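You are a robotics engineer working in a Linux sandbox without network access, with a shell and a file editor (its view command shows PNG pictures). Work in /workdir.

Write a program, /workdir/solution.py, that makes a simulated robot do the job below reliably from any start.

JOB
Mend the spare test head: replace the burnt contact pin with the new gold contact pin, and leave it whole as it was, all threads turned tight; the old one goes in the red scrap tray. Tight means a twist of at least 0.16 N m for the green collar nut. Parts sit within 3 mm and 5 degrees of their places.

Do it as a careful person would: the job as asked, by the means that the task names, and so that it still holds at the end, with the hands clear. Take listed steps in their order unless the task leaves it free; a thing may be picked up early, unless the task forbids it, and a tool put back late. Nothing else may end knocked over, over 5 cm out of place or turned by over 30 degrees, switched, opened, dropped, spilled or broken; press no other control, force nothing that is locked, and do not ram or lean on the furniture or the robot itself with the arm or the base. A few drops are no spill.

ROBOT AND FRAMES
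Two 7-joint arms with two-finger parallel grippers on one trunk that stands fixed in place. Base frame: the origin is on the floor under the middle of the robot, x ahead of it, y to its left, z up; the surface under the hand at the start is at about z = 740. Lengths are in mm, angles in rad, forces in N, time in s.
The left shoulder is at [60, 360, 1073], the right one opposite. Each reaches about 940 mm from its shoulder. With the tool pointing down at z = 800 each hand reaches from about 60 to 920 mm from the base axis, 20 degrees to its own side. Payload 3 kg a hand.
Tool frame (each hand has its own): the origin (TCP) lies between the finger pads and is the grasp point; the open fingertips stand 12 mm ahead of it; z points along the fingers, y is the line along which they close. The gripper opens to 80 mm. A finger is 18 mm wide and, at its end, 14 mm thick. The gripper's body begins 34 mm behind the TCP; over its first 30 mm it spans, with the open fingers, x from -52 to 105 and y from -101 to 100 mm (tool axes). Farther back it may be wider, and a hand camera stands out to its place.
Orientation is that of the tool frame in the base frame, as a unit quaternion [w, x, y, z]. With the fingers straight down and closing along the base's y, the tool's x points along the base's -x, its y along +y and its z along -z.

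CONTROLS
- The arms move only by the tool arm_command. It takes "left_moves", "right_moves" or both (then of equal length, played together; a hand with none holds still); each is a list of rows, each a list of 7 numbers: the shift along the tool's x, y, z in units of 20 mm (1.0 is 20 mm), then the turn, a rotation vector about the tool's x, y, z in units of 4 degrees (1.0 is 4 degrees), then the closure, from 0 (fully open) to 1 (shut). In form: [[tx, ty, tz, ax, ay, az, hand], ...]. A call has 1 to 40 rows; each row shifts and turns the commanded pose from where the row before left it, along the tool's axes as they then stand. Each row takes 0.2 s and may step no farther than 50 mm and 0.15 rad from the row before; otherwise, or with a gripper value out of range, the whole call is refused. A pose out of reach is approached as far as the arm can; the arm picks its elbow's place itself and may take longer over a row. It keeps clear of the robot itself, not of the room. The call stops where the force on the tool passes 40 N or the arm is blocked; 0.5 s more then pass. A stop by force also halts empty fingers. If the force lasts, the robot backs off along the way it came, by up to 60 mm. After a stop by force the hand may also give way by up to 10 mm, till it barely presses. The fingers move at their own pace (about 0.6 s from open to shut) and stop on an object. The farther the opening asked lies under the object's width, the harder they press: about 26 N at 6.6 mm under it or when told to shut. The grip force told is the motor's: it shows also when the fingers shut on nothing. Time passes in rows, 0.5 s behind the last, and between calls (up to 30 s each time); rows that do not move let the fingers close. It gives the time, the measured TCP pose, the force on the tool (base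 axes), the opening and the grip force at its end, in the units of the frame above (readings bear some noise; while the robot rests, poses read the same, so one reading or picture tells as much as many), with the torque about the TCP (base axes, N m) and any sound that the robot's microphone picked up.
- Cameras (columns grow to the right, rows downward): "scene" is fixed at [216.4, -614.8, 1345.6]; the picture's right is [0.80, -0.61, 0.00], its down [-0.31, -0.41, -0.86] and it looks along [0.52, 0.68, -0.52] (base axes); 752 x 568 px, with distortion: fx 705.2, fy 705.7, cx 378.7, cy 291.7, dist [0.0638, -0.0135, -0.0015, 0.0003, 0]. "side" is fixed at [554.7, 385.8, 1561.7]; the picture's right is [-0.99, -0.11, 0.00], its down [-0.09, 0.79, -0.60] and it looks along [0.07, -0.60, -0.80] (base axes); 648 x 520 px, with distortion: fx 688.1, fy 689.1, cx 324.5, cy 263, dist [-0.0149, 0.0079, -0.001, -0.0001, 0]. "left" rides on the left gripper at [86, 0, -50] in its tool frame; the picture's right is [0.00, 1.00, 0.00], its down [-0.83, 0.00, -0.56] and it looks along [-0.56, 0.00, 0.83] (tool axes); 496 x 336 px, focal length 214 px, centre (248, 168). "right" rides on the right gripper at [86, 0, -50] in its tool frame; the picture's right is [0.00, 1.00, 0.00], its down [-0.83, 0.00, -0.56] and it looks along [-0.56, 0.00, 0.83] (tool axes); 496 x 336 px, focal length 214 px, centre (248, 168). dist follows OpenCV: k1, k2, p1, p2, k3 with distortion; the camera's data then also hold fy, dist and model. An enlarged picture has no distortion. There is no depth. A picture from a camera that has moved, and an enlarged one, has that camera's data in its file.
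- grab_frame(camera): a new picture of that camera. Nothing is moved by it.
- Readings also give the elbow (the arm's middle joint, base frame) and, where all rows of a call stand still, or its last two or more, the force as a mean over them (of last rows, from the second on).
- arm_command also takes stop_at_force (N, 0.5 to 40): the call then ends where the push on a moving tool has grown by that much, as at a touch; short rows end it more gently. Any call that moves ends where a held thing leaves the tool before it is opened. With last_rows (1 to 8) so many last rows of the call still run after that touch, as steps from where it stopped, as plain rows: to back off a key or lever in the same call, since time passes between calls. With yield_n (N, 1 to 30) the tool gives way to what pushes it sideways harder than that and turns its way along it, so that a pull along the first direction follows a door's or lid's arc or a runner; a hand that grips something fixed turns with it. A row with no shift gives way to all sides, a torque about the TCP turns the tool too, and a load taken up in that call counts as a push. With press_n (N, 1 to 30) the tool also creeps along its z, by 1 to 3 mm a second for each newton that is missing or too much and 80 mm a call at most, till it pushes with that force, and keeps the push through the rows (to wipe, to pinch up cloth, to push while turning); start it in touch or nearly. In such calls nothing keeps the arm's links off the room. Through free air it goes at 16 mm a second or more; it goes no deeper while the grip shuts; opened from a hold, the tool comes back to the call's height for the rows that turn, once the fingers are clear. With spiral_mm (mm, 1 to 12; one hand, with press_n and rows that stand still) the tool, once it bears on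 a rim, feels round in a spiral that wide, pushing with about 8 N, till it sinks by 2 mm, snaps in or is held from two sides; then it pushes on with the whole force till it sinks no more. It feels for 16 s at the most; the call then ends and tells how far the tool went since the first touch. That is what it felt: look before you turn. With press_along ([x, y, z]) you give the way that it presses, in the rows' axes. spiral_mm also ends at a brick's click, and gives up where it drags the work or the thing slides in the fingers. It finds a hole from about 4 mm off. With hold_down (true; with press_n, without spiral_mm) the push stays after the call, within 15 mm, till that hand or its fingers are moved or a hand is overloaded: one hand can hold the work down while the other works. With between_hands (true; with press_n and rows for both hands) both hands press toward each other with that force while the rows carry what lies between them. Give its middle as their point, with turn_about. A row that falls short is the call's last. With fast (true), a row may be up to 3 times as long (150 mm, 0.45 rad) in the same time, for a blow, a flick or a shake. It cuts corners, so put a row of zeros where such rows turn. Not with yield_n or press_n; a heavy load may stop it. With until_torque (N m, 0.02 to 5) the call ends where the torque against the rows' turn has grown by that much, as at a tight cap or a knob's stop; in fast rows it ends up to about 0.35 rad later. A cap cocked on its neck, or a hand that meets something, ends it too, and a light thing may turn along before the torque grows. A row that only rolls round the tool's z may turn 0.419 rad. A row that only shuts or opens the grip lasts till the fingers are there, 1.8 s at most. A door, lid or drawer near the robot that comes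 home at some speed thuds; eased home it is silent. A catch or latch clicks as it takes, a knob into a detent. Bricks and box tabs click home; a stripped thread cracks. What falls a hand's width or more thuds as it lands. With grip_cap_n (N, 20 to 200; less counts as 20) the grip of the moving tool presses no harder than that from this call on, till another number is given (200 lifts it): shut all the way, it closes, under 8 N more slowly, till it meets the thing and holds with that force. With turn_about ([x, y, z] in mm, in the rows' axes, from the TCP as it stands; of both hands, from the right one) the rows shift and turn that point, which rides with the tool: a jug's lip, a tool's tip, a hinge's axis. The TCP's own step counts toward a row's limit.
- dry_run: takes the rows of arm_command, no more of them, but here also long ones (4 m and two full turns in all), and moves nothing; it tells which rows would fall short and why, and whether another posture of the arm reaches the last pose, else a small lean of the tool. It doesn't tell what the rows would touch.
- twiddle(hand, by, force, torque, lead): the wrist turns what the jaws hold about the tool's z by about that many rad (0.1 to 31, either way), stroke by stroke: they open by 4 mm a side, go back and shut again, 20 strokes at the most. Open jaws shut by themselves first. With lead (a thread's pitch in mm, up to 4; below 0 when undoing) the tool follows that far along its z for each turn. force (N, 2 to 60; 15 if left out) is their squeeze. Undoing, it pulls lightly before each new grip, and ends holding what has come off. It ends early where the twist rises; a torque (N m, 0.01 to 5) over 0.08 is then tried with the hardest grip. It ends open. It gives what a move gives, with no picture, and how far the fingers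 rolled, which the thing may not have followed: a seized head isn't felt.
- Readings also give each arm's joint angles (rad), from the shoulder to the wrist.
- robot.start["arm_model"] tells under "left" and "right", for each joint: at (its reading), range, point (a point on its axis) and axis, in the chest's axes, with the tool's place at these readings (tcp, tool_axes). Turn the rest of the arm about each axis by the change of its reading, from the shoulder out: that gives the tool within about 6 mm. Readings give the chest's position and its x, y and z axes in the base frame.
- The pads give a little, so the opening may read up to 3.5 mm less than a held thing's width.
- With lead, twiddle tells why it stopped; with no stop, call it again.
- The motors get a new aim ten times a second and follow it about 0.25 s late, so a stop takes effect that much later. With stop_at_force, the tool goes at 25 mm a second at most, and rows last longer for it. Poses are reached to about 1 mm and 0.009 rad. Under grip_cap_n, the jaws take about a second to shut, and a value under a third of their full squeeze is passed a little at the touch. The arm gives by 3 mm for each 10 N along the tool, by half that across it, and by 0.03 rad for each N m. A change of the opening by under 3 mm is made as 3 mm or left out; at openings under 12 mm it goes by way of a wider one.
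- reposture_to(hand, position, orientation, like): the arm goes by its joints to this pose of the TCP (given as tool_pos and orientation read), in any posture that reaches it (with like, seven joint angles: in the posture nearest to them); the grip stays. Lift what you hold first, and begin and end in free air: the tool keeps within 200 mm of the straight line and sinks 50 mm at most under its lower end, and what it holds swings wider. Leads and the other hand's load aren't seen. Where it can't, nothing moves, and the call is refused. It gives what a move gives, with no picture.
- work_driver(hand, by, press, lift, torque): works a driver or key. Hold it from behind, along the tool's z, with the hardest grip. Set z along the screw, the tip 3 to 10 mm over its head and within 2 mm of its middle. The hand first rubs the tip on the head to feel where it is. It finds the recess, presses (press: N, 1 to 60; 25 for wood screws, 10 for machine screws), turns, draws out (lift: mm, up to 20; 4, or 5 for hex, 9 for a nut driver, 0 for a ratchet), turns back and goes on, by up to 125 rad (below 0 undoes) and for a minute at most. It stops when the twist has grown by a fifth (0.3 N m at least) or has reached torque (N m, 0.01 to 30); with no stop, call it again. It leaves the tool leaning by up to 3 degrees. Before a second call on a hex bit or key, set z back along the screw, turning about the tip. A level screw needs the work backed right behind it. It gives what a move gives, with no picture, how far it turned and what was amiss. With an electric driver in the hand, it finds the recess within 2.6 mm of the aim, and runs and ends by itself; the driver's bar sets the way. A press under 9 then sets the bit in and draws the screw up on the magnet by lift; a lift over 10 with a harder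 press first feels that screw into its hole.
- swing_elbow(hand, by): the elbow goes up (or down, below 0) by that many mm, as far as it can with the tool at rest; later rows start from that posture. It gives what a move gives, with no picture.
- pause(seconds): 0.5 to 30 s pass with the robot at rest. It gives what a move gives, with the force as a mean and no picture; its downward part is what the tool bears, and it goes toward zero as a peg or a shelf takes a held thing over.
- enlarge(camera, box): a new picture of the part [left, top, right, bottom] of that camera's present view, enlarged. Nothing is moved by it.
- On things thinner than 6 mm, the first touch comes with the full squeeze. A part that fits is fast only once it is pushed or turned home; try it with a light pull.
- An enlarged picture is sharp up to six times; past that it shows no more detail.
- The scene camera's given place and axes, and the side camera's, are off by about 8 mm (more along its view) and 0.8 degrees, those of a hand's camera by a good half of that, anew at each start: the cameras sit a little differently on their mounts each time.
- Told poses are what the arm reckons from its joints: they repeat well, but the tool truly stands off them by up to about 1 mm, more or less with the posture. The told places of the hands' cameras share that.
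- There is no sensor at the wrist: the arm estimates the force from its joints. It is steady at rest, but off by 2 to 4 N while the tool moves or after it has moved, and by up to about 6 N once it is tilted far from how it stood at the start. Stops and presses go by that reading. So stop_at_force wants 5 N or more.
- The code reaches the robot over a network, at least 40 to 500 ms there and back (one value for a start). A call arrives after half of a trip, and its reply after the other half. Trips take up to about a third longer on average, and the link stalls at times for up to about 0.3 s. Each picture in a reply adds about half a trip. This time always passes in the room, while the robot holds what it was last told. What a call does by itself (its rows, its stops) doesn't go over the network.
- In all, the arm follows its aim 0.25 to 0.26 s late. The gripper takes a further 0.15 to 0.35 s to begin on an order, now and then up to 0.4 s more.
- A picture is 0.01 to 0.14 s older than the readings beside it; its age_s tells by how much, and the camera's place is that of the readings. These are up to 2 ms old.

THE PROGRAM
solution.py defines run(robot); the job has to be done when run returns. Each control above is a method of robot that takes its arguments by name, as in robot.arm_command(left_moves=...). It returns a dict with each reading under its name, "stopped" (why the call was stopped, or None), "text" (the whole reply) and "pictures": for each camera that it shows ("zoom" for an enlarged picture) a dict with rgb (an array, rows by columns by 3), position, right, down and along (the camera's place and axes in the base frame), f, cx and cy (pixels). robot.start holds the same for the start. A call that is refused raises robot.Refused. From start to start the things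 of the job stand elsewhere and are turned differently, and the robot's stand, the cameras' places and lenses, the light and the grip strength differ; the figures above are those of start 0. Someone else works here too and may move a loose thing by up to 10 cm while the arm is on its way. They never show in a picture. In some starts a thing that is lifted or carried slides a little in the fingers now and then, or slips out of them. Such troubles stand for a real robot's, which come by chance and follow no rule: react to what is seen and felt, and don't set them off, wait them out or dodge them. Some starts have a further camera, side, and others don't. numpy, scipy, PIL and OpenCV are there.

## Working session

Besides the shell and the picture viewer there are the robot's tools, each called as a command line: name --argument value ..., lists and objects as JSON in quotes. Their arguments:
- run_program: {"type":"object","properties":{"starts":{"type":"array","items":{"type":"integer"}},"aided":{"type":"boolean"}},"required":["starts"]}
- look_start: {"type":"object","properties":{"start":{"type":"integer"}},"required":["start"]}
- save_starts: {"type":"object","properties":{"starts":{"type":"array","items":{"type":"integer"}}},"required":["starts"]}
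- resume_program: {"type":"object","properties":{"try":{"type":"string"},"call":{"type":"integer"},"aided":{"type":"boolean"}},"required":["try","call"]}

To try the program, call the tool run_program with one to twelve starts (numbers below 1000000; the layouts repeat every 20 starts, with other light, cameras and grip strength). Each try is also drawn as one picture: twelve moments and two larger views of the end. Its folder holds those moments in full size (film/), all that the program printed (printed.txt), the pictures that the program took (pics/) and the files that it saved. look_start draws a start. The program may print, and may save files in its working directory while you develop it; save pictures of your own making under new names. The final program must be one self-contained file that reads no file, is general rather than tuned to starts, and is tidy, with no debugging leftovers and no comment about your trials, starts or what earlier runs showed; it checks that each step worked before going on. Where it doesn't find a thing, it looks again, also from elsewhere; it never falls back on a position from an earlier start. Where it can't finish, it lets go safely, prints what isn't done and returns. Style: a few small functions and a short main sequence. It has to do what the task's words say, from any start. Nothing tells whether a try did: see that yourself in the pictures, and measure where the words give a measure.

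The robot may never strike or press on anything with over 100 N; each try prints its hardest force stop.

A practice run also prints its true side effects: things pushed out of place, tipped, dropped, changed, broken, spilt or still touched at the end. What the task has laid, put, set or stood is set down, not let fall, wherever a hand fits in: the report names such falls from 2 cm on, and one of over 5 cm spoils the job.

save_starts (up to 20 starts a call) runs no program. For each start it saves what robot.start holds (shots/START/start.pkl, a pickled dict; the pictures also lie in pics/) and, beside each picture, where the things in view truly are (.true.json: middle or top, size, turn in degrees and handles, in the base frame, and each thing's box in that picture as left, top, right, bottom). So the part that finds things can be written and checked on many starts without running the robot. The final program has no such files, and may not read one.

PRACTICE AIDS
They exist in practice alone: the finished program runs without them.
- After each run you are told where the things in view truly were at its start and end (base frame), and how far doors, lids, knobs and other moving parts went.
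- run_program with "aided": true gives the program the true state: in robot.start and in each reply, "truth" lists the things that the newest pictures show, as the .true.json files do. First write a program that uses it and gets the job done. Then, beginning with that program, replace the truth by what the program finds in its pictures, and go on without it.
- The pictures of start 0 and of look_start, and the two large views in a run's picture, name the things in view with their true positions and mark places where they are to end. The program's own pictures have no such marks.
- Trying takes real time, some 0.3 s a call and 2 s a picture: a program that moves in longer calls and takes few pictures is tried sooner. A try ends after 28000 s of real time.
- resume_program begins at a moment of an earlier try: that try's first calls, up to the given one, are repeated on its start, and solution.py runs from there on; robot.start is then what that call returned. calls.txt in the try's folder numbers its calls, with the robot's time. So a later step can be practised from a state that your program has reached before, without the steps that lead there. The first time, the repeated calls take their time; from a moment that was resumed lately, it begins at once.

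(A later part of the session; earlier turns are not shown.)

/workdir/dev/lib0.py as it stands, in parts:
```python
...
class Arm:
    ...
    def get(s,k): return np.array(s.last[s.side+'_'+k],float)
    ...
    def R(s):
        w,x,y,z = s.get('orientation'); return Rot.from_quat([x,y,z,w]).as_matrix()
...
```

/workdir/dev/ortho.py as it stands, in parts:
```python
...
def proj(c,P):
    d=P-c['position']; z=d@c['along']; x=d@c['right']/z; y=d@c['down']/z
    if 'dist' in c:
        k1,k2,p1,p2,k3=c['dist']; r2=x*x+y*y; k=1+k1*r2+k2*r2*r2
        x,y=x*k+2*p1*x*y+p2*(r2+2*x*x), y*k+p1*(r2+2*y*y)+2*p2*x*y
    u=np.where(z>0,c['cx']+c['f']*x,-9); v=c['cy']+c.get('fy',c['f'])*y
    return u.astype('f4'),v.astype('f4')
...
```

View /tmp/a.png

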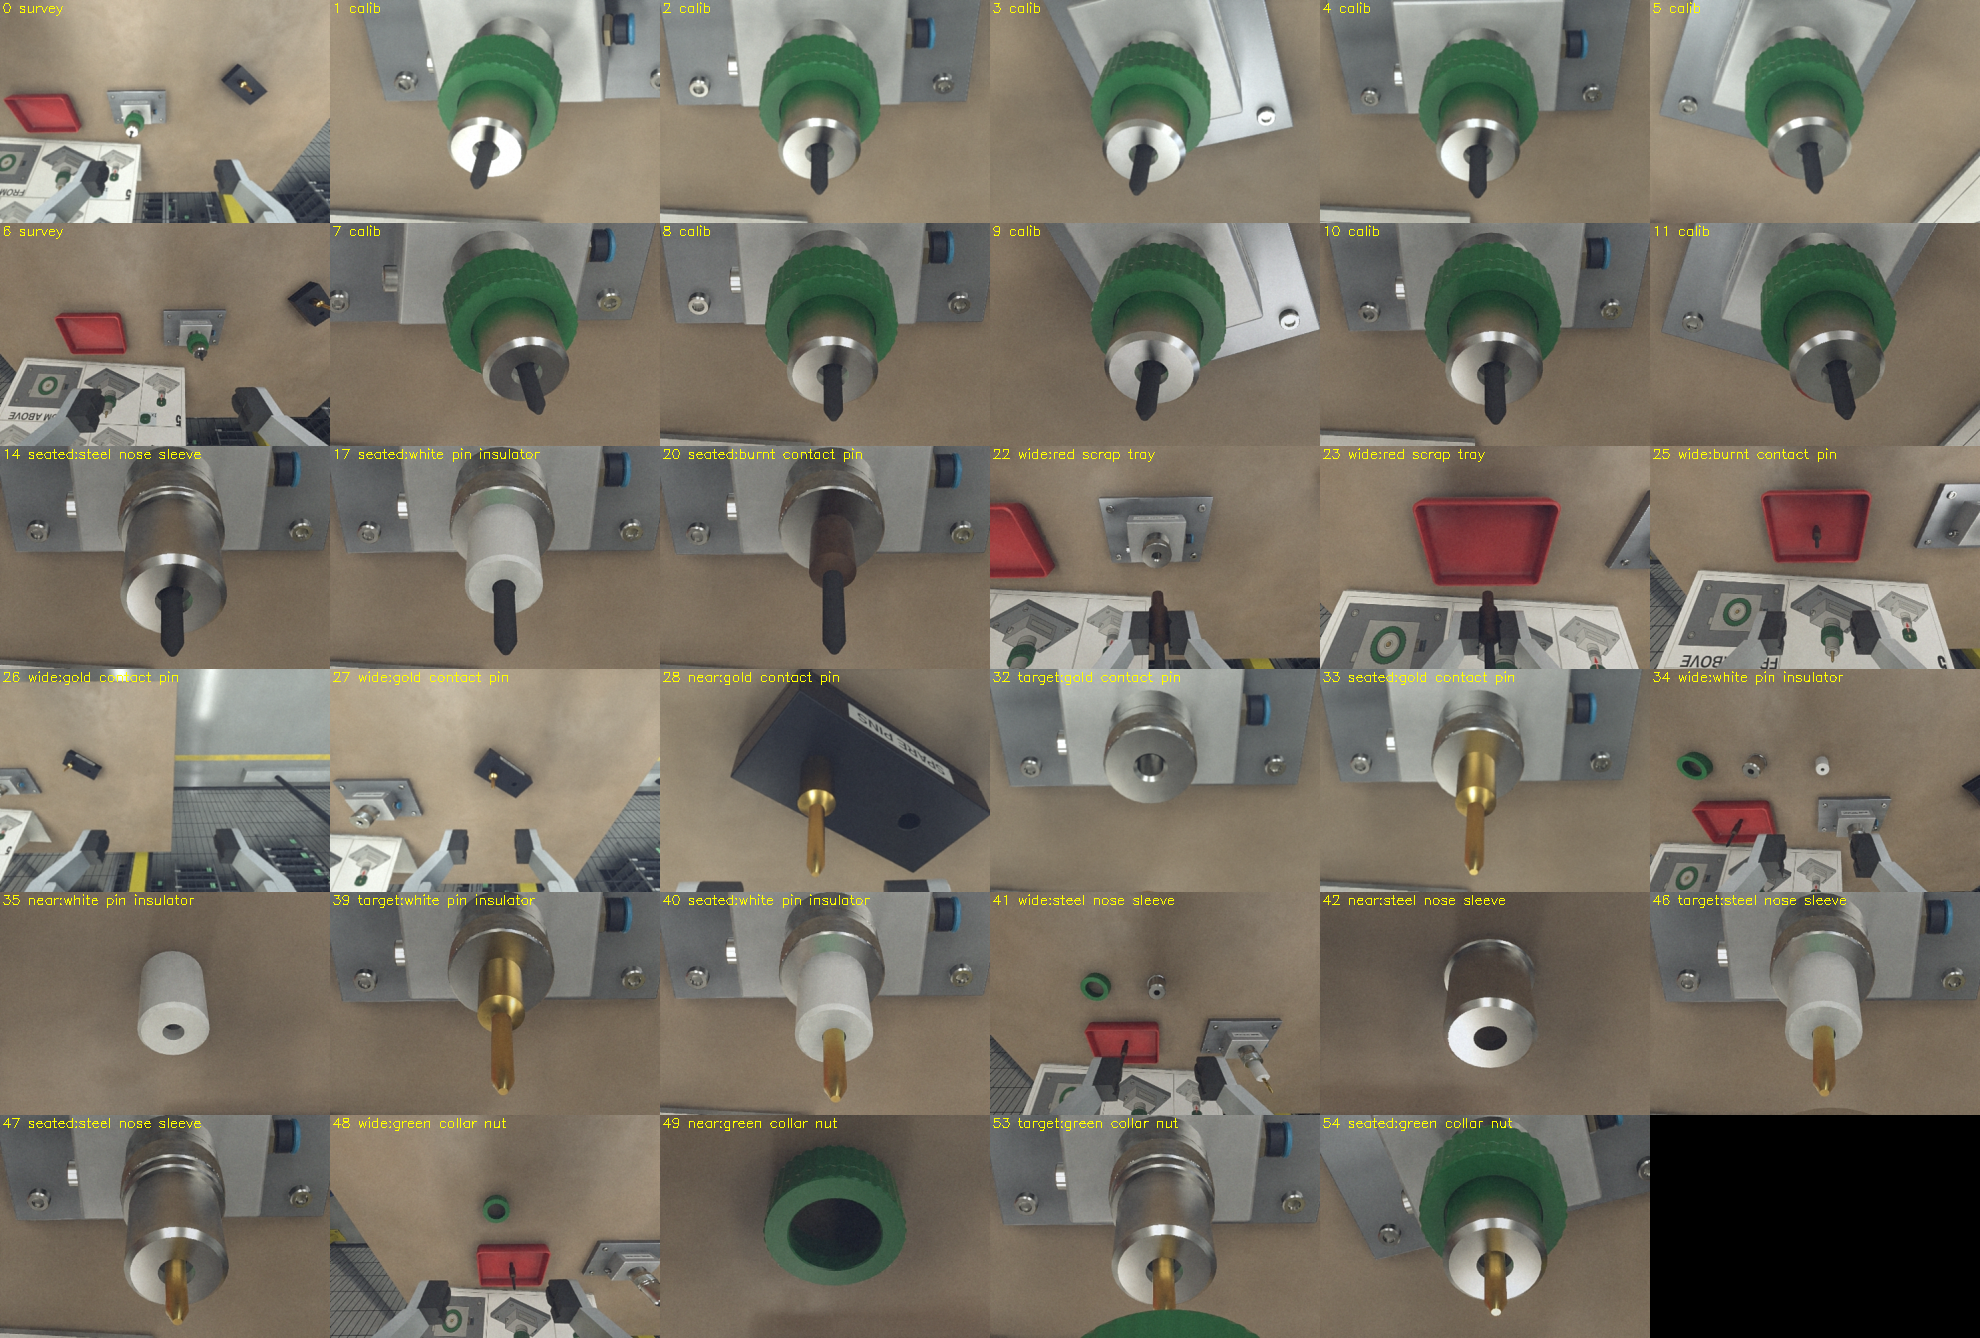

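```bash
cd /workdir; cat > dev/vis.py <<'EOF'
import cv2, numpy as np
from scipy.optimize import least_squares
from scipy.spatial.transform import Rotation
UP=np.array([0,0,1.])
def turn(v): return Rotation.from_rotvec(v).as_matrix()
def unit(v): return v/np.linalg.norm(v,axis=-1,keepdims=True)
PIN=np.array([(0,3.3),(0.8,4),(14,4),(14,6),(32,6),(34.5,2.5),(55.5,2.5),(59,.9)])
INS=np.array([(0,9.25),(24,9.25),(25,8.4),(25,2.9)])
SLEEVE=np.array([(0,14.5),(2.5,14.5),(2.5,12.5),(27.5,12.5),(29,11),(29,4.6)])
NUT=np.array([(0,19.7),(17,19.7),(17,13)])
NECK=np.array([(-12,15),(-1,15),(0,14.3),(0,5.3)])
class View:
    def __init__(s,pic,error=np.zeros(6)):
        s.pic=pic; s.rgb=pic['rgb']; s.img=np.log(pic['rgb'].astype('f4')+20); s.mount(error)
    def mount(s,error):
        axes=np.column_stack([s.pic[k] for k in('right','down','along')])
        s.eye=s.pic['position']+axes@error[:3]; s.axes=axes@turn(error[3:6])
    def project(s,P):
        d=(P-s.eye)@s.axes
        return d[...,:2]/np.maximum(d[...,2:],1)*s.pic['f']+[s.pic['cx']-.5,s.pic['cy']-.5]
    def normals(s,P,T):
        px=s.project(P); t=unit(s.project(P+.01*T)-px+1e-12); return px,t[...,::-1]*[1,-1]
    def scale(s,P): return s.pic['f']/((P-s.eye)@s.axes[:,2])
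def sample(img,px):
    m=px.reshape(-1,px.shape[-2],2).astype('f4')
    return cv2.remap(img,m,None,cv2.INTER_LINEAR,borderMode=cv2.BORDER_REPLICATE).reshape(*px.shape[:-1],-1)
def outline(shapes,foot,axis,eye,gap=1.0,ids=False):
    h=(eye-foot)@axis; out=eye-foot-h*axis; rho=np.linalg.norm(out); e1=out/rho; e2=np.cross(axis,e1)
    rows=[]
    for si,sh in enumerate(shapes):
        for vi,(z,r) in enumerate(sh):
            for a in np.linspace(-np.pi,np.pi,int(6.3*r/gap)+4,endpoint=False):
                rows.append((r*np.cos(a),r*np.sin(a),z,-np.sin(a),np.cos(a),0,si,vi,0))
        for vi,((z0,r0),(z1,r1)) in enumerate(zip(sh,sh[1:])):
            if z1-z0>2:
                k=(r1-r0)/(z1-z0); c=(r0+k*(h-z0))/rho
                if abs(c)<1:
                    for s in(-np.sqrt(1-c*c),np.sqrt(1-c*c)):
                        for z in np.arange(z0+gap/2,z1,gap):
                            r=r0+k*(z-z0); rows.append((r*c,r*s,z,k*c,k*s,1,si,vi,(z-z0)/(z1-z0)))
    rows=np.array(rows); P=rows[:,:3]
    ray=P[:,None]+unit([rho,0,h]-P)[:,None]*np.geomspace(.3,70,40)[:,None]
    hid=np.zeros(len(P),bool)
    for sh in shapes:
        hid|=(np.hypot(ray[...,0],ray[...,1])<np.interp(ray[...,2],*sh.T,left=0,right=0)-.05).any(1)
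    rows=rows[~hid]; B=np.array([e1,e2,axis])
    if ids: return foot+rows[:,:3]@B,rows[:,3:6]@B,rows
    return foot+rows[:,:3]@B,rows[:,3:6]@B
def edge_field(view,blur):
    im=cv2.GaussianBlur(view.img,(0,0),blur); gx,gy=(cv2.Sobel(im,-1,*o)*blur/8 for o in((1,0),(0,1)))
    xx,yy,xy=(gx*gx).sum(2),(gy*gy).sum(2),(gx*gy).sum(2)
    f=np.dstack([xx-yy,2*xy])/(xx+yy+.03**2)[...,None]; f[[0,-1]]=0; f[:,[0,-1]]=0
    return f
def match(view,field,P,T,shifts):
    _,n=view.normals(P,T); w=np.c_[n[:,0]**2-n[:,1]**2,2*n[:,0]*n[:,1]]
    return (sample(field,view.project(P+shifts[:,None]))*w).sum(2).mean(1)
def grid(reach,step):
    a=np.arange(-reach,reach+.01,step); return np.stack(np.meshgrid(a,a,[0]),-1).reshape(-1,3)
def search(view,shapes,foot,axis,reach,step):
    P,T=outline(shapes,foot,axis,view.eye,2*step); sh=grid(reach,step)
    sc=match(view,edge_field(view,max(.8,.5*step*view.scale(foot))),P,T,sh)
    return foot+sh[sc.argmax()],sc.max()
def snap(view,P,T,reach):
    px,n=view.normals(P,T); k=view.scale(P); steps=np.linspace(-reach,reach,21)
    line=sample(cv2.GaussianBlur(view.img,(0,0),1),px[:,None]+(steps*k[:,None])[...,None]*n[:,None])
    g=np.linalg.norm(line[:,2:]-line[:,:-2],axis=2)/(reach/5)
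    i=g.argmax(1); ok=(i>0)&(i<18); w=np.maximum(g-.7*g.max(1,keepdims=True),0)+1e-9
    off=(w*steps[1:-1]).sum(1)/w.sum(1); s=g.max(1)
    return px+n*(off*k)[:,None],n/k[:,None],ok*s*s/(s*s+.12**2)
def refine(views,shapes,foot,axis,sigma,error=np.zeros(6),starts=None,reaches=(1.5,1,.6,.6)):
    x=np.zeros(12); sigma=np.array(sigma,float)
    def place(x,P): return (P-foot)@turn(x[9:]*sigma[9:]).T+foot+x[6:9]*sigma[6:9]
    for it,reach in enumerate(reaches):
        data=[]
        for i,v in enumerate(views):
            v.mount(error+x[:6]*sigma[:6]); R=turn(x[9:]*sigma[9:]); f=place(x,foot)
            at=starts[i] if starts is not None and it==0 else f
            P,T=outline(shapes,at,R@axis,v.eye)
            data.append((v,(P-at)@R+foot,*snap(v,P,T,reach)))
        def res(x):
            out=[x*.3]
            for v,P,px,n,w in data:
                v.mount(error+x[:6]*sigma[:6]); d=((v.project(place(x,P))-px)*n).sum(1)/.15
                out.append(w*np.sign(d)*np.sqrt(np.log1p(d*d) if it else 2*np.sqrt(1+d*d)-2)*.3)
            return np.concatenate(out)
        x=least_squares(res,x,method='lm').x
    return place(x,foot),turn(x[9:]*sigma[9:])@axis,error+x[:6]*sigma[:6]
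def draw(view,shapes,foot,axis,k=2):
    im=cv2.resize(view.rgb,None,fx=k,fy=k,interpolation=cv2.INTER_CUBIC); P,T=outline(shapes,foot,axis,view.eye)
    for p in (view.project(P)+.5)*k-.5: cv2.circle(im,tuple((p*16).astype(int)),14,(255,0,255),-1,cv2.LINE_AA,4)
    return im
def tile(t,cols,path='/tmp/a.png',w=None):
    t=[cv2.resize(i,(w,w*i.shape[0]//i.shape[1]),interpolation=cv2.INTER_AREA) if w else i for i in t]
    while len(t)%cols: t.append(t[0]*0)
    cv2.imwrite(path,np.vstack([np.hstack(t[k:k+cols]) for k in range(0,len(t),cols)])[...,::-1])
def lift(sh,z): return sh+[z,0]
EOF
cat > dev/t1.py <<'EOF'
import sys,pickle,time; sys.path.insert(0,'dev')
from vis import *
np.set_printoptions(precision=2,suppress=True,linewidth=200)
HEAD=[lift(NUT,-8),SLEEVE,lift(PIN,-14)]
out=[];CAL={}
for s in (1,3,10,15):
    D=pickle.load(open(f'runs/011_start{s}/data.pkl','rb'))
    H=np.array([t for t in D[1]['truth'] if t['name']=='green collar nut'][0]['centre'])*[1,1,0]+[0,0,802]
    for side in('left','right'):
        t0=time.time()
        V=[View(d['pic']) for d in D if d['tag']=='calib' and d['side']==side]
        st=[search(v,HEAD,H,UP,16,1) for v in V]
        f,a,e=refine(V,HEAD,H,UP,[4]*3+[.01]*3+[9,9,.5,0,0,0],starts=[x[0] for x in st],reaches=(1.5,1.5,1,.6,.6))
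        print(s,side,'score',np.array([x[1] for x in st]),'foot err',f-H,'cam',e[:3],np.degrees(e[3:]),'%.1fs'%(time.time()-t0))
        print('     per view',[np.round(refine([v],HEAD,f,UP,[0]*6+[9,9,0,0,0,0],e)[0]-f,2)[:2].tolist() for v in V])
        CAL[s,side]=(f,e)
        if s==10 and side=='right': out+=[draw(V[3],HEAD,f,UP)[:,200:-200]]
    if s==10:
        for d in D:
            sh={'seated:steel nose sleeve':[NECK,SLEEVE,lift(PIN,-14)],'seated:white pin insulator':[NECK,INS,lift(PIN,-14)],'seated:burnt contact pin':[NECK,lift(PIN,-14)],'target:gold contact pin':[NECK],'seated:gold contact pin':[NECK,lift(PIN,-14)]}.get(d['tag'])
            if sh and len(out)<6:
                f,e=CAL[s,d['side']]; v=View(d['pic'],e); out.append(draw(v,sh,f,UP)[:,200:-200])
tile(out,3); pickle.dump(CAL,open('dev/cal.pkl','wb'))
EOF
python3 dev/t1.py
```

```text
1 left score [0.66 0.64 0.67 0.6  0.61] foot err [-0.6  -0.53  0.26] cam [-7.84 -1.04 -3.19] [ 0.04 -0.18 -0.78] 0.8s
     per view [[-0.03, -0.01], [0.12, 0.1], [0.04, -0.05], [-0.19, -0.02], [0.03, -0.11]]
1 right score [0.53 0.5  0.4  0.43 0.41] foot err [-0.54 -0.53  0.11] cam [-3.14 -1.43  9.37] [-0.22 -0.13 -0.22] 0.9s
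     per view [[0.01, 0.01], [-0.1, 0.01], [0.08, 0.02], [-0.14, 0.05], [0.07, -0.15]]
3 left score [0.7  0.57 0.58 0.44 0.54] foot err [ 0.14 -0.47 -0.03] cam [ 1.72 -1.63  6.54] [-0.24 -0.02  0.28] 0.8s
     per view [[-0.02, 0.03], [0.07, -0.01], [-0.07, -0.15], [0.11, 0.07], [-0.07, 0.01]]
3 right score [0.68 0.6  0.67 0.62 0.61] foot err [-0.43 -0.98 -0.  ] cam [-4.12 -4.96  0.64] [0.09 0.   0.03] 0.7s
     per view [[0.01, -0.0], [-0.09, 0.03], [0.03, -0.0], [-0.03, 0.01], [0.03, -0.07]]
10 left score [0.72 0.67 0.69 0.63 0.63] foot err [-0.96  0.34 -0.18] cam [ 3.71 -4.71 -5.03] [-0.25 -0.34  0.98] 0.7s
     per view [[0.03, -0.08], [-0.49, 0.27], [0.01, 0.06], [0.12, -0.12], [0.01, 0.05]]
10 right score [0.5  0.42 0.4  0.36 0.39] foot err [-0.72  0.57  0.31] cam [-1.79  0.12 13.17] [-0.09  0.02  0.08] 0.9s
     per view [[0.06, 0.05], [-0.63, -0.08], [0.01, -0.05], [0.15, 0.07], [0.02, -0.07]]
15 left score [0.42 0.39 0.38 0.34 0.41] foot err [-1.62 -0.92 -0.01] cam [ 2.38 -0.47 17.04] [-0.66  0.23  0.58] 1.1s
     per view [[0.03, -0.04], [-0.14, 0.04], [0.07, 0.15], [-0.03, -0.1], [0.07, 0.01]]
15 right score [0.59 0.62 0.67 0.58 0.63] foot err [-0.81 -0.16  0.09] cam [ 0.31  2.73 -2.2 ] [ 0.61  0.13 -0.13] 0.7s
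     per view [[0.05, 0.02], [-0.2, -0.04], [0.03, 0.11], [0.02, -0.04], [0.05, 0.03]]
```

View /tmp/a.png

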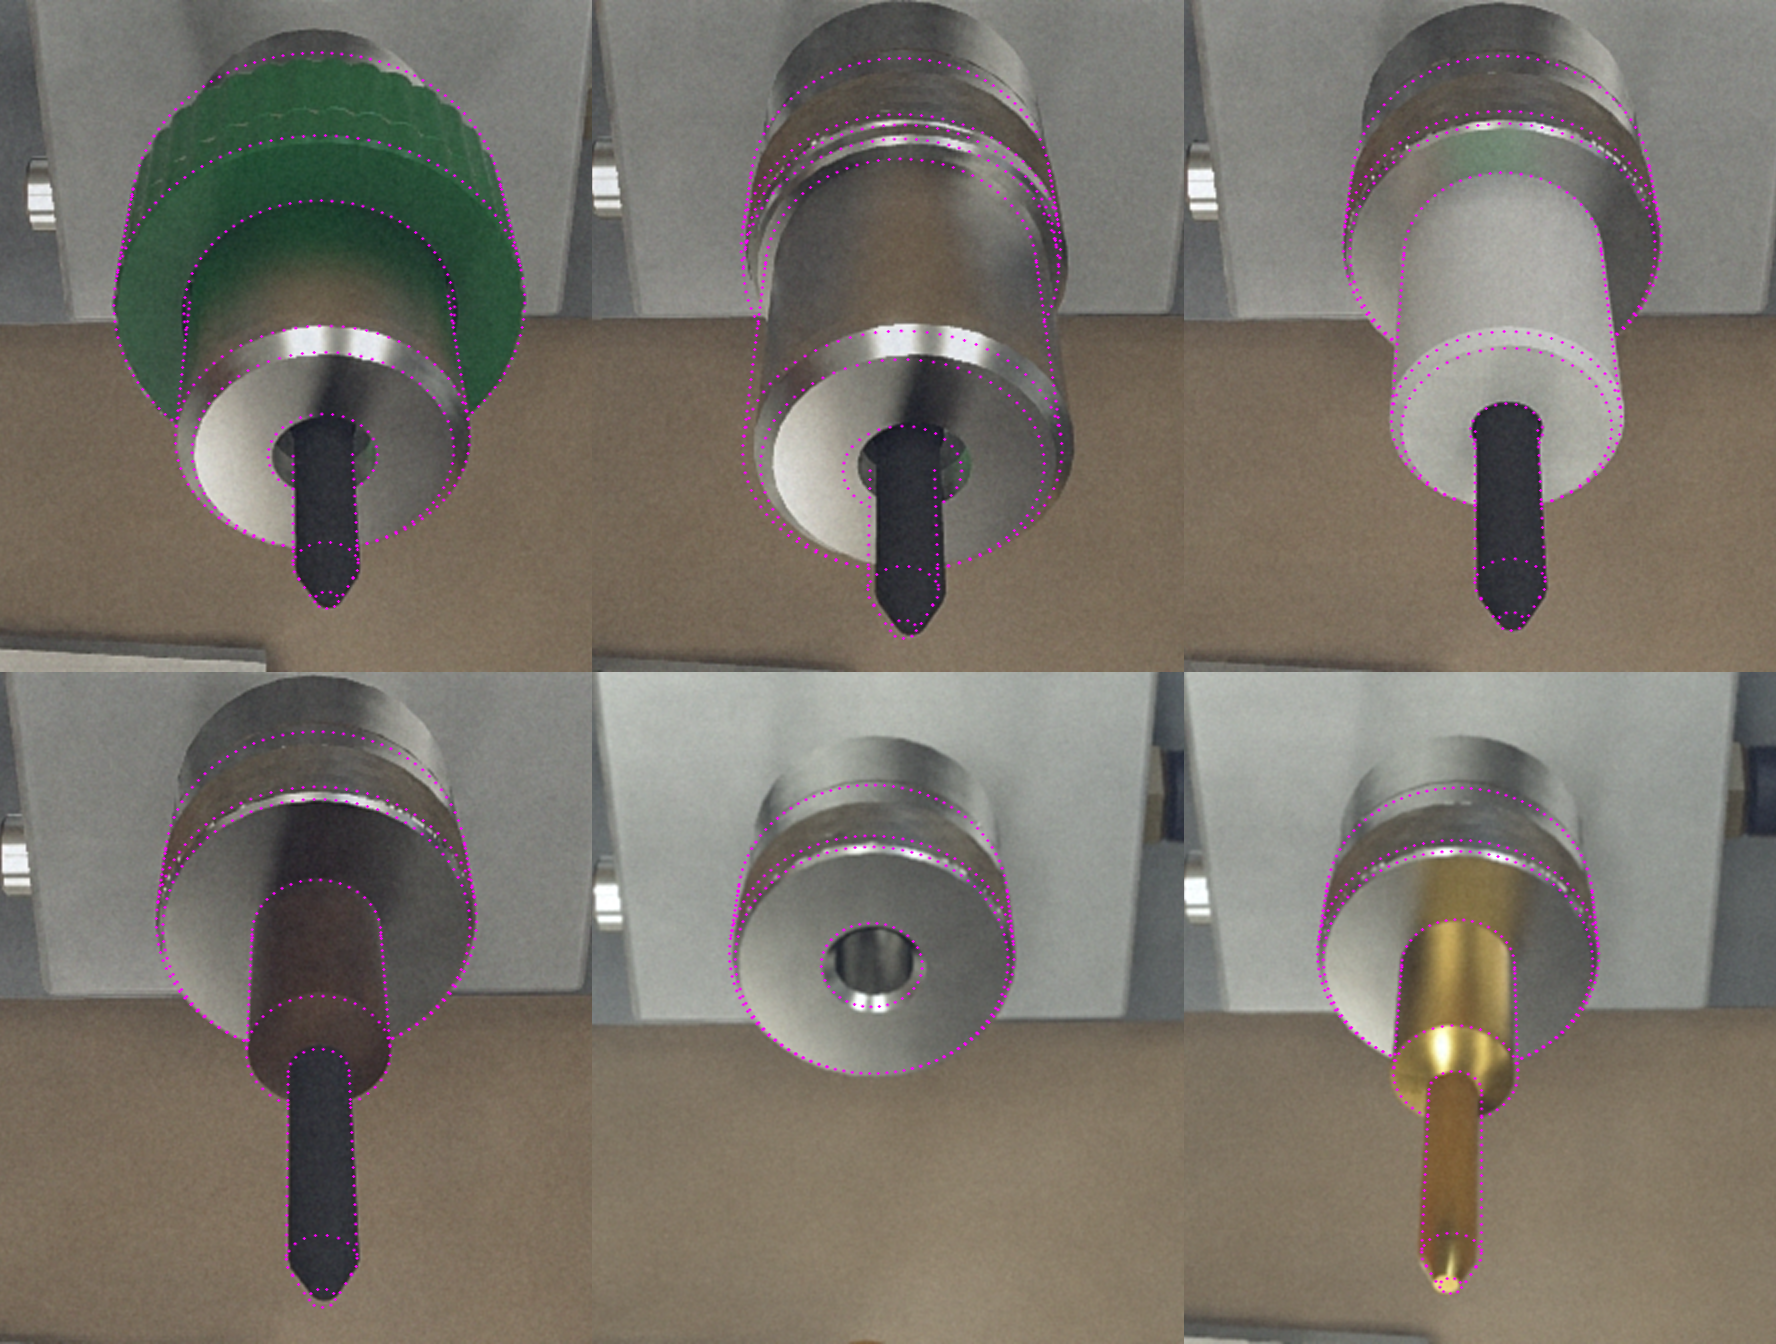

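```bash
cd /workdir; cat > dev/t2.py <<'EOF'
import sys,pickle,time,glob; sys.path.insert(0,'dev')
from vis import *
import scipy.sparse as sp, scipy.sparse.linalg as spl
np.set_printoptions(precision=2,suppress=True,linewidth=200)
S={'pin':PIN.copy(),'ins':INS.copy(),'sleeve':SLEEVE.copy(),'nut':NUT.copy(),'neck':np.array([(-1,15),(0,14.3),(0,5.3)])}
key={'gold contact pin':'pin','burnt contact pin':'pin','white pin insulator':'ins','steel nose sleeve':'sleeve','green collar nut':'nut'}
CAL=pickle.load(open('dev/cal.pkl','rb'))
OFF={'pin':-14,'nut':-8,'ins':0,'sleeve':0,'neck':0}
obs=[]; cams={}; objs=[]
for s in (1,3,10,15):
    D=pickle.load(open(f'runs/011_start{s}/data.pkl','rb'))
    base={}
    for side in('left','right'):
        cams[s,side]=CAL[s,side][1].copy(); base[side]=len(objs); objs.append(dict(f=CAL[s,side][0].copy(),a=UP.copy(),sig=[9,9,.4,1e-6,1e-6,1e-6]))
    for i,d in enumerate(D):
        t=d['tag']; c=(s,d['side']); v=View(d['pic'],cams[c]); H=CAL[c][0]
        if t=='calib': obs.append(dict(v=v,c=c,o=base[d['side']],parts=[('nut',-8),('sleeve',0),('pin',-14)],t=t)); continue
        if ':' not in t: continue
        kind,name=t.split(':')
        if name not in key: continue
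        k=key[name]
        tr=[x for x in d['truth'] if x['name']==name]
        if kind=='target' and k=='pin': obs.append(dict(v=v,c=c,o=base[d['side']],parts=[('neck',0)],t=t))
        if kind=='seated' and k=='pin': obs.append(dict(v=v,c=c,o=base[d['side']],parts=[('neck',0),('pin',-14)],t=t))
        if kind=='near':
            f=np.array([*tr[0]['centre'][:2],746 if k=='pin' else 740.]); sh=[S[k][2:] if 0 else S[k]]
            f,sc=search(v,sh,f,UP,4,.5); objs.append(dict(f=f,a=UP.copy(),sig=[9,9,.4,1e-6,1e-6,1e-6])); obs.append(dict(v=v,c=c,o=len(objs)-1,parts=[(k,0)],t=t,skip=k=='pin'))
        if kind=='held':
            f=np.array(tr[0]['centre'])-[0,0,S[k][-1,0]/2]
            f,sc=search(v,[S[k]],f,UP,4,.5); objs.append(dict(f=f,a=UP.copy(),sig=[9,9,1,.02,.02,1e-6])); obs.append(dict(v=v,c=c,o=len(objs)-1,parts=[(k,0)],t=t))
for o in objs: o['f0']=o['f'].copy(); o['r']=np.zeros(3)
ci={c:i*6 for i,c in enumerate(cams)}; n0=6*len(cams); n1=n0+6*len(objs); si={}; n=n1
for k in S: si[k]=n; n+=S[k].size
S0={k:v.copy() for k,v in S.items()}; fs=1.0
for it in range(7):
    A=np.zeros((n+1,n+1)); b=np.zeros(n+1); stats={}
    for ob in obs:
        v=ob['v']; o=objs[ob['o']]; e=cams[ob['c']]; v.pic.setdefault('f0',v.pic['f']); v.pic['f']=v.pic['f0']*fs; v.mount(e); ax=turn(o['r'])@UP
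        shapes=[lift(S[k],z) for k,z in ob['parts']]
        P,T,rows=outline(shapes,o['f'],ax,v.eye,ids=True)
        px,nn,w=snap(v,P,T,1.0 if it<3 else .6)
        inside=((px>3)&(px<[492,332])).all(1); w=w*inside
        if ob.get('skip'): w=w*(rows[:,2]>=14)*(np.hypot(rows[:,0],rows[:,1])!=4)
        f=lambda P:((v.project(P)-px)*nn).sum(1); d=f(P); J=np.zeros((len(P),n+1))
        for j in range(3):
            u=np.eye(3)[j]; J[:,n0+6*ob['o']+j]=(f(P+u*.01)-d)/.01; J[:,n0+6*ob['o']+3+j]=(f(P+np.cross(u*1e-4,P-o['f']))-d)/1e-4
        rad=P-o['f']; rad=unit(rad-np.outer(rad@ax,ax)); jz=(f(P+ax*.01)-d)/.01; jr=(f(P+rad*.01)-d)/.01
        for m,row in enumerate(rows):
            k=ob['parts'][int(row[6])][0]; q=si[k]+2*int(row[7]); t=row[8]
            if t==0: J[m,q]=jz[m]; J[m,q+1]=jr[m]
            else: J[m,q+1]=jr[m]*(1-t); J[m,q+3]=jr[m]*t
        for j in range(6):
            h=.01 if j<3 else 1e-4; v.mount(e+np.eye(6)[j]*h); J[:,ci[ob['c']]+j]=(f(P)-d)/h
        v.mount(e); v.pic['f']*=1.0001; J[:,n]=(f(P)-d)/1e-4; v.pic['f']/=1.0001
        W=(w/.15*.3)**2/(1+(d/.15)**2); A+=J.T@(J*W[:,None]); b-=J.T@(W*d)
        for m,row in enumerate(rows):
            stats.setdefault((ob['parts'][int(row[6])][0],int(row[7]),row[8]>0),[]).append((w[m],d[m]))
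    pr=np.zeros(n+1); cur=np.zeros(n+1)
    for c in cams: pr[ci[c]:ci[c]+6]=1/np.array([6,6,12,.01,.01,.01])**2; cur[ci[c]:ci[c]+6]=cams[c]
    for i,o in enumerate(objs): pr[n0+6*i:n0+6*i+6]=1/np.array(o['sig'])**2; cur[n0+6*i:n0+6*i+6]=[*(o['f']-o['f0']),*o['r']]
    for k in S:
        pr[si[k]:si[k]+S[k].size]=1/.5**2; cur[si[k]:si[k]+S[k].size]=(S[k]-S0[k]).ravel()
        pr[si[k]+2*{'pin':3,'ins':2,'sleeve':4,'nut':2,'neck':1}[k]]=1e4
    pr[n]=1/float(sys.argv[1])**2; cur[n]=fs-1
    x=np.linalg.solve(A+np.diag(pr),b-pr*cur)
    for c in cams: cams[c]+=x[ci[c]:ci[c]+6]
    for i,o in enumerate(objs): o['f']=o['f']+x[n0+6*i:n0+6*i+3]; o['r']+=x[n0+6*i+3:n0+6*i+6]
    for k in S: S[k]+=x[si[k]:si[k]+S[k].size].reshape(-1,2)
    fs+=x[n]
print('fs',fs)
for k in S:
    print(k)
    for i,r in enumerate(S[k]):
        st=[np.array(stats.get((k,i,sil),[(0,0)])) for sil in(False,True)]
        print('   ',r,'ring w %.2f mad %.2f n %d| side w %.2f mad %.2f'%(st[0][:,0].mean(),np.median(abs(st[0][:,1])),len(st[0]),st[1][:,0].mean(),np.median(abs(st[1][:,1]))))
for ob in obs:
    if ob['t']=='target:gold contact pin' or ob['t']=='seated:burnt contact pin': print(ob['c'],objs[ob['o']]['f'],cams[ob['c']][:3],np.degrees(cams[ob['c']][3:]))
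EOF
time python3 dev/t2.py 1e-6;  python3 dev/t2.py 0.02 | grep -E "fs|left|right"
```

```text
fs 1.0000000025575604
pin
    [0.31 3.02] ring w 0.84 mad 0.03 n 76| side w 0.00 mad 0.00
    [1.16 3.88] ring w 0.68 mad 0.04 n 411| side w 0.70 mad 0.05
    [14.    3.93] ring w 0.00 mad 0.00 n 1| side w 0.00 mad 0.00
    [14.    5.77] ring w 0.67 mad 0.10 n 672| side w 0.86 mad 0.22
    [31.96  5.87] ring w 0.86 mad 0.12 n 1052| side w 0.91 mad 0.06
    [34.47  2.45] ring w 0.88 mad 0.07 n 320| side w 0.83 mad 0.07
    [55.34  2.51] ring w 0.51 mad 0.18 n 952| side w 0.70 mad 0.12
    [58.77  1.04] ring w 0.58 mad 0.14 n 720| side w 0.00 mad 0.00
ins
    [0.39 9.48] ring w 0.95 mad 0.03 n 768| side w 0.86 mad 0.09
    [23.9   9.47] ring w 0.85 mad 0.04 n 1012| side w 0.00 mad 0.00
    [25.    8.53] ring w 0.88 mad 0.03 n 1368| side w 0.00 mad 0.00
    [24.98  2.86] ring w 0.95 mad 0.02 n 528| side w 0.00 mad 0.00
sleeve
    [ 0.25 14.33] ring w 0.75 mad 0.06 n 1032| side w 0.72 mad 0.13
    [ 2.32 14.4 ] ring w 0.75 mad 0.10 n 1392| side w 0.00 mad 0.00
    [ 3.02 12.55] ring w 0.85 mad 0.11 n 960| side w 0.76 mad 0.12
    [27.36 12.54] ring w 0.87 mad 0.07 n 4430| side w 0.00 mad 0.00
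    [28.99 10.97] ring w 0.92 mad 0.06 n 4472| side w 0.00 mad 0.00
    [28.96  4.38] ring w 0.94 mad 0.04 n 1736| side w 0.00 mad 0.00
nut
    [ 0.68 19.83] ring w 0.96 mad 0.11 n 3782| side w 0.95 mad 0.13
    [16.91 19.64] ring w 0.89 mad 0.15 n 6830| side w 0.00 mad 0.00
    [17.01 13.19] ring w 0.92 mad 0.10 n 4048| side w 0.00 mad 0.00
neck
    [-0.78 14.73] ring w 0.87 mad 0.16 n 912| side w 0.00 mad 0.00
    [ 0.   14.28] ring w 0.85 mad 0.15 n 1008| side w 0.00 mad 0.00
    [0.1  5.42] ring w 0.88 mad 0.10 n 152| side w 0.00 mad 0.00
(1, 'right') [649.46 -60.5  802.25] [-3.19 -1.38  9.34] [-0.21 -0.1  -0.2 ]
(1, 'left') [649.4  -60.59 802.12] [-7.8  -1.28 -2.97] [ 0.01 -0.19 -0.69]
(3, 'right') [549.56  39.05 802.23] [-4.16 -4.82  0.56] [0.11 0.03 0.05]
(3, 'left') [550.13  39.49 801.98] [ 1.76 -1.67  6.67] [-0.25 -0.04  0.32]
(10, 'right') [599.3  -59.45 802.53] [-1.8   0.28 12.92] [-0.05  0.02  0.16]
(10, 'left') [599.11 -59.65 801.96] [ 3.7  -4.69 -5.42] [-0.23 -0.32  0.9 ]
(15, 'right') [699.21  89.88 802.3 ] [ 0.32  2.89 -2.4 ] [ 0.64  0.14 -0.13]
(15, 'left') [698.4   89.16 802.01] [ 2.33 -0.47 17.02] [-0.63  0.25  0.48]
fs 1.0059779578679062
(1, 'right') [649.46 -60.49 802.04] [-3.36 -1.6   8.69] [-0.26 -0.04 -0.23]
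(1, 'left') [649.4  -60.61 802.06] [-7.68 -1.44 -3.86] [-0.04 -0.24 -0.65]
(3, 'right') [549.57  39.06 802.04] [-4.34 -5.05 -0.14] [0.06 0.09 0.02]
(3, 'left') [550.13  39.48 801.9 ] [ 1.92 -1.82  5.85] [-0.3  -0.1   0.35]
(10, 'right') [599.3  -59.43 802.35] [-1.96  0.06 12.29] [-0.1   0.09  0.13]
(10, 'left') [599.1  -59.66 801.92] [ 3.89 -4.85 -6.24] [-0.29 -0.39  0.94]
(15, 'right') [699.21  89.89 802.11] [ 0.17  2.68 -3.13] [ 0.59  0.19 -0.16]
(15, 'left') [698.4   89.15 801.94] [ 2.5  -0.59 16.28] [-0.66  0.18  0.49]
real	0m13.497s
user	0m22.686s
sys	0m0.923s
```

```bash
cd /workdir; cat > dev/t3.py <<'EOF'
import sys,pickle,time,glob; sys.path.insert(0,'dev')
from vis import *
np.set_printoptions(precision=2,suppress=True,linewidth=200)
def labels(rgb):
    lg=np.log(cv2.GaussianBlur(rgb,(0,0),1).astype('f4')+10); r,g,b=np.moveaxis(lg,2,0)
    f=np.dstack([r-g,g-b,g])
    brown=(f[...,0]>.03)&(f[...,0]<.35)&(f[...,1]>.03)&(f[...,1]<.4)&(r-b>.15)
    ref=np.median(f[brown],axis=0); u,v,l=np.moveaxis(f-ref,2,0)
    L=np.zeros(rgb.shape,'u1')
    L[(abs(u)<.07)&(abs(v)<.08)&(abs(u+v)<.11)&(l>-.75)&(l<.35)]=(120,90,60)
    L[(u<-.3)&(v>-.1)]=(0,255,0)
    L[u>.35]=(255,0,0)
    L[(v>.22)&(u>-.12)&(u<.35)]=(255,220,0)
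    L[(u+v<-.15)&(u>-.3)&(l>.1)]=(255,255,255)
    return L,ref
t=[]
for i in range(0,20,2):
    s=pickle.load(open(f'shots/{i}/start.pkl','rb')); im=s['pictures']['left']['rgb']; L,ref=labels(im); print(i,ref); t+=[im,L]
for s in (1,3,10,15):
    D=pickle.load(open(f'runs/011_start{s}/data.pkl','rb'))
    for d in D:
        if d['tag']=='wide:white pin insulator': L,ref=labels(d['pic']['rgb']); t+=[d['pic']['rgb'],L]; print(s,ref)
tile(t,4,w=480)
EOF
python3 dev/t3.py
```

```text
0 [0.14 0.13 4.96]
2 [0.11 0.14 4.62]
4 [0.1  0.11 5.  ]
6 [0.16 0.19 4.8 ]
8 [0.17 0.14 4.91]
10 [0.08 0.14 5.1 ]
12 [0.09 0.1  4.77]
14 [0.1  0.18 4.83]
16 [0.11 0.14 4.85]
18 [0.19 0.17 4.98]
1 [0.12 0.12 4.66]
3 [0.13 0.11 4.82]
10 [0.1  0.15 4.81]
15 [0.12 0.14 4.69]
```

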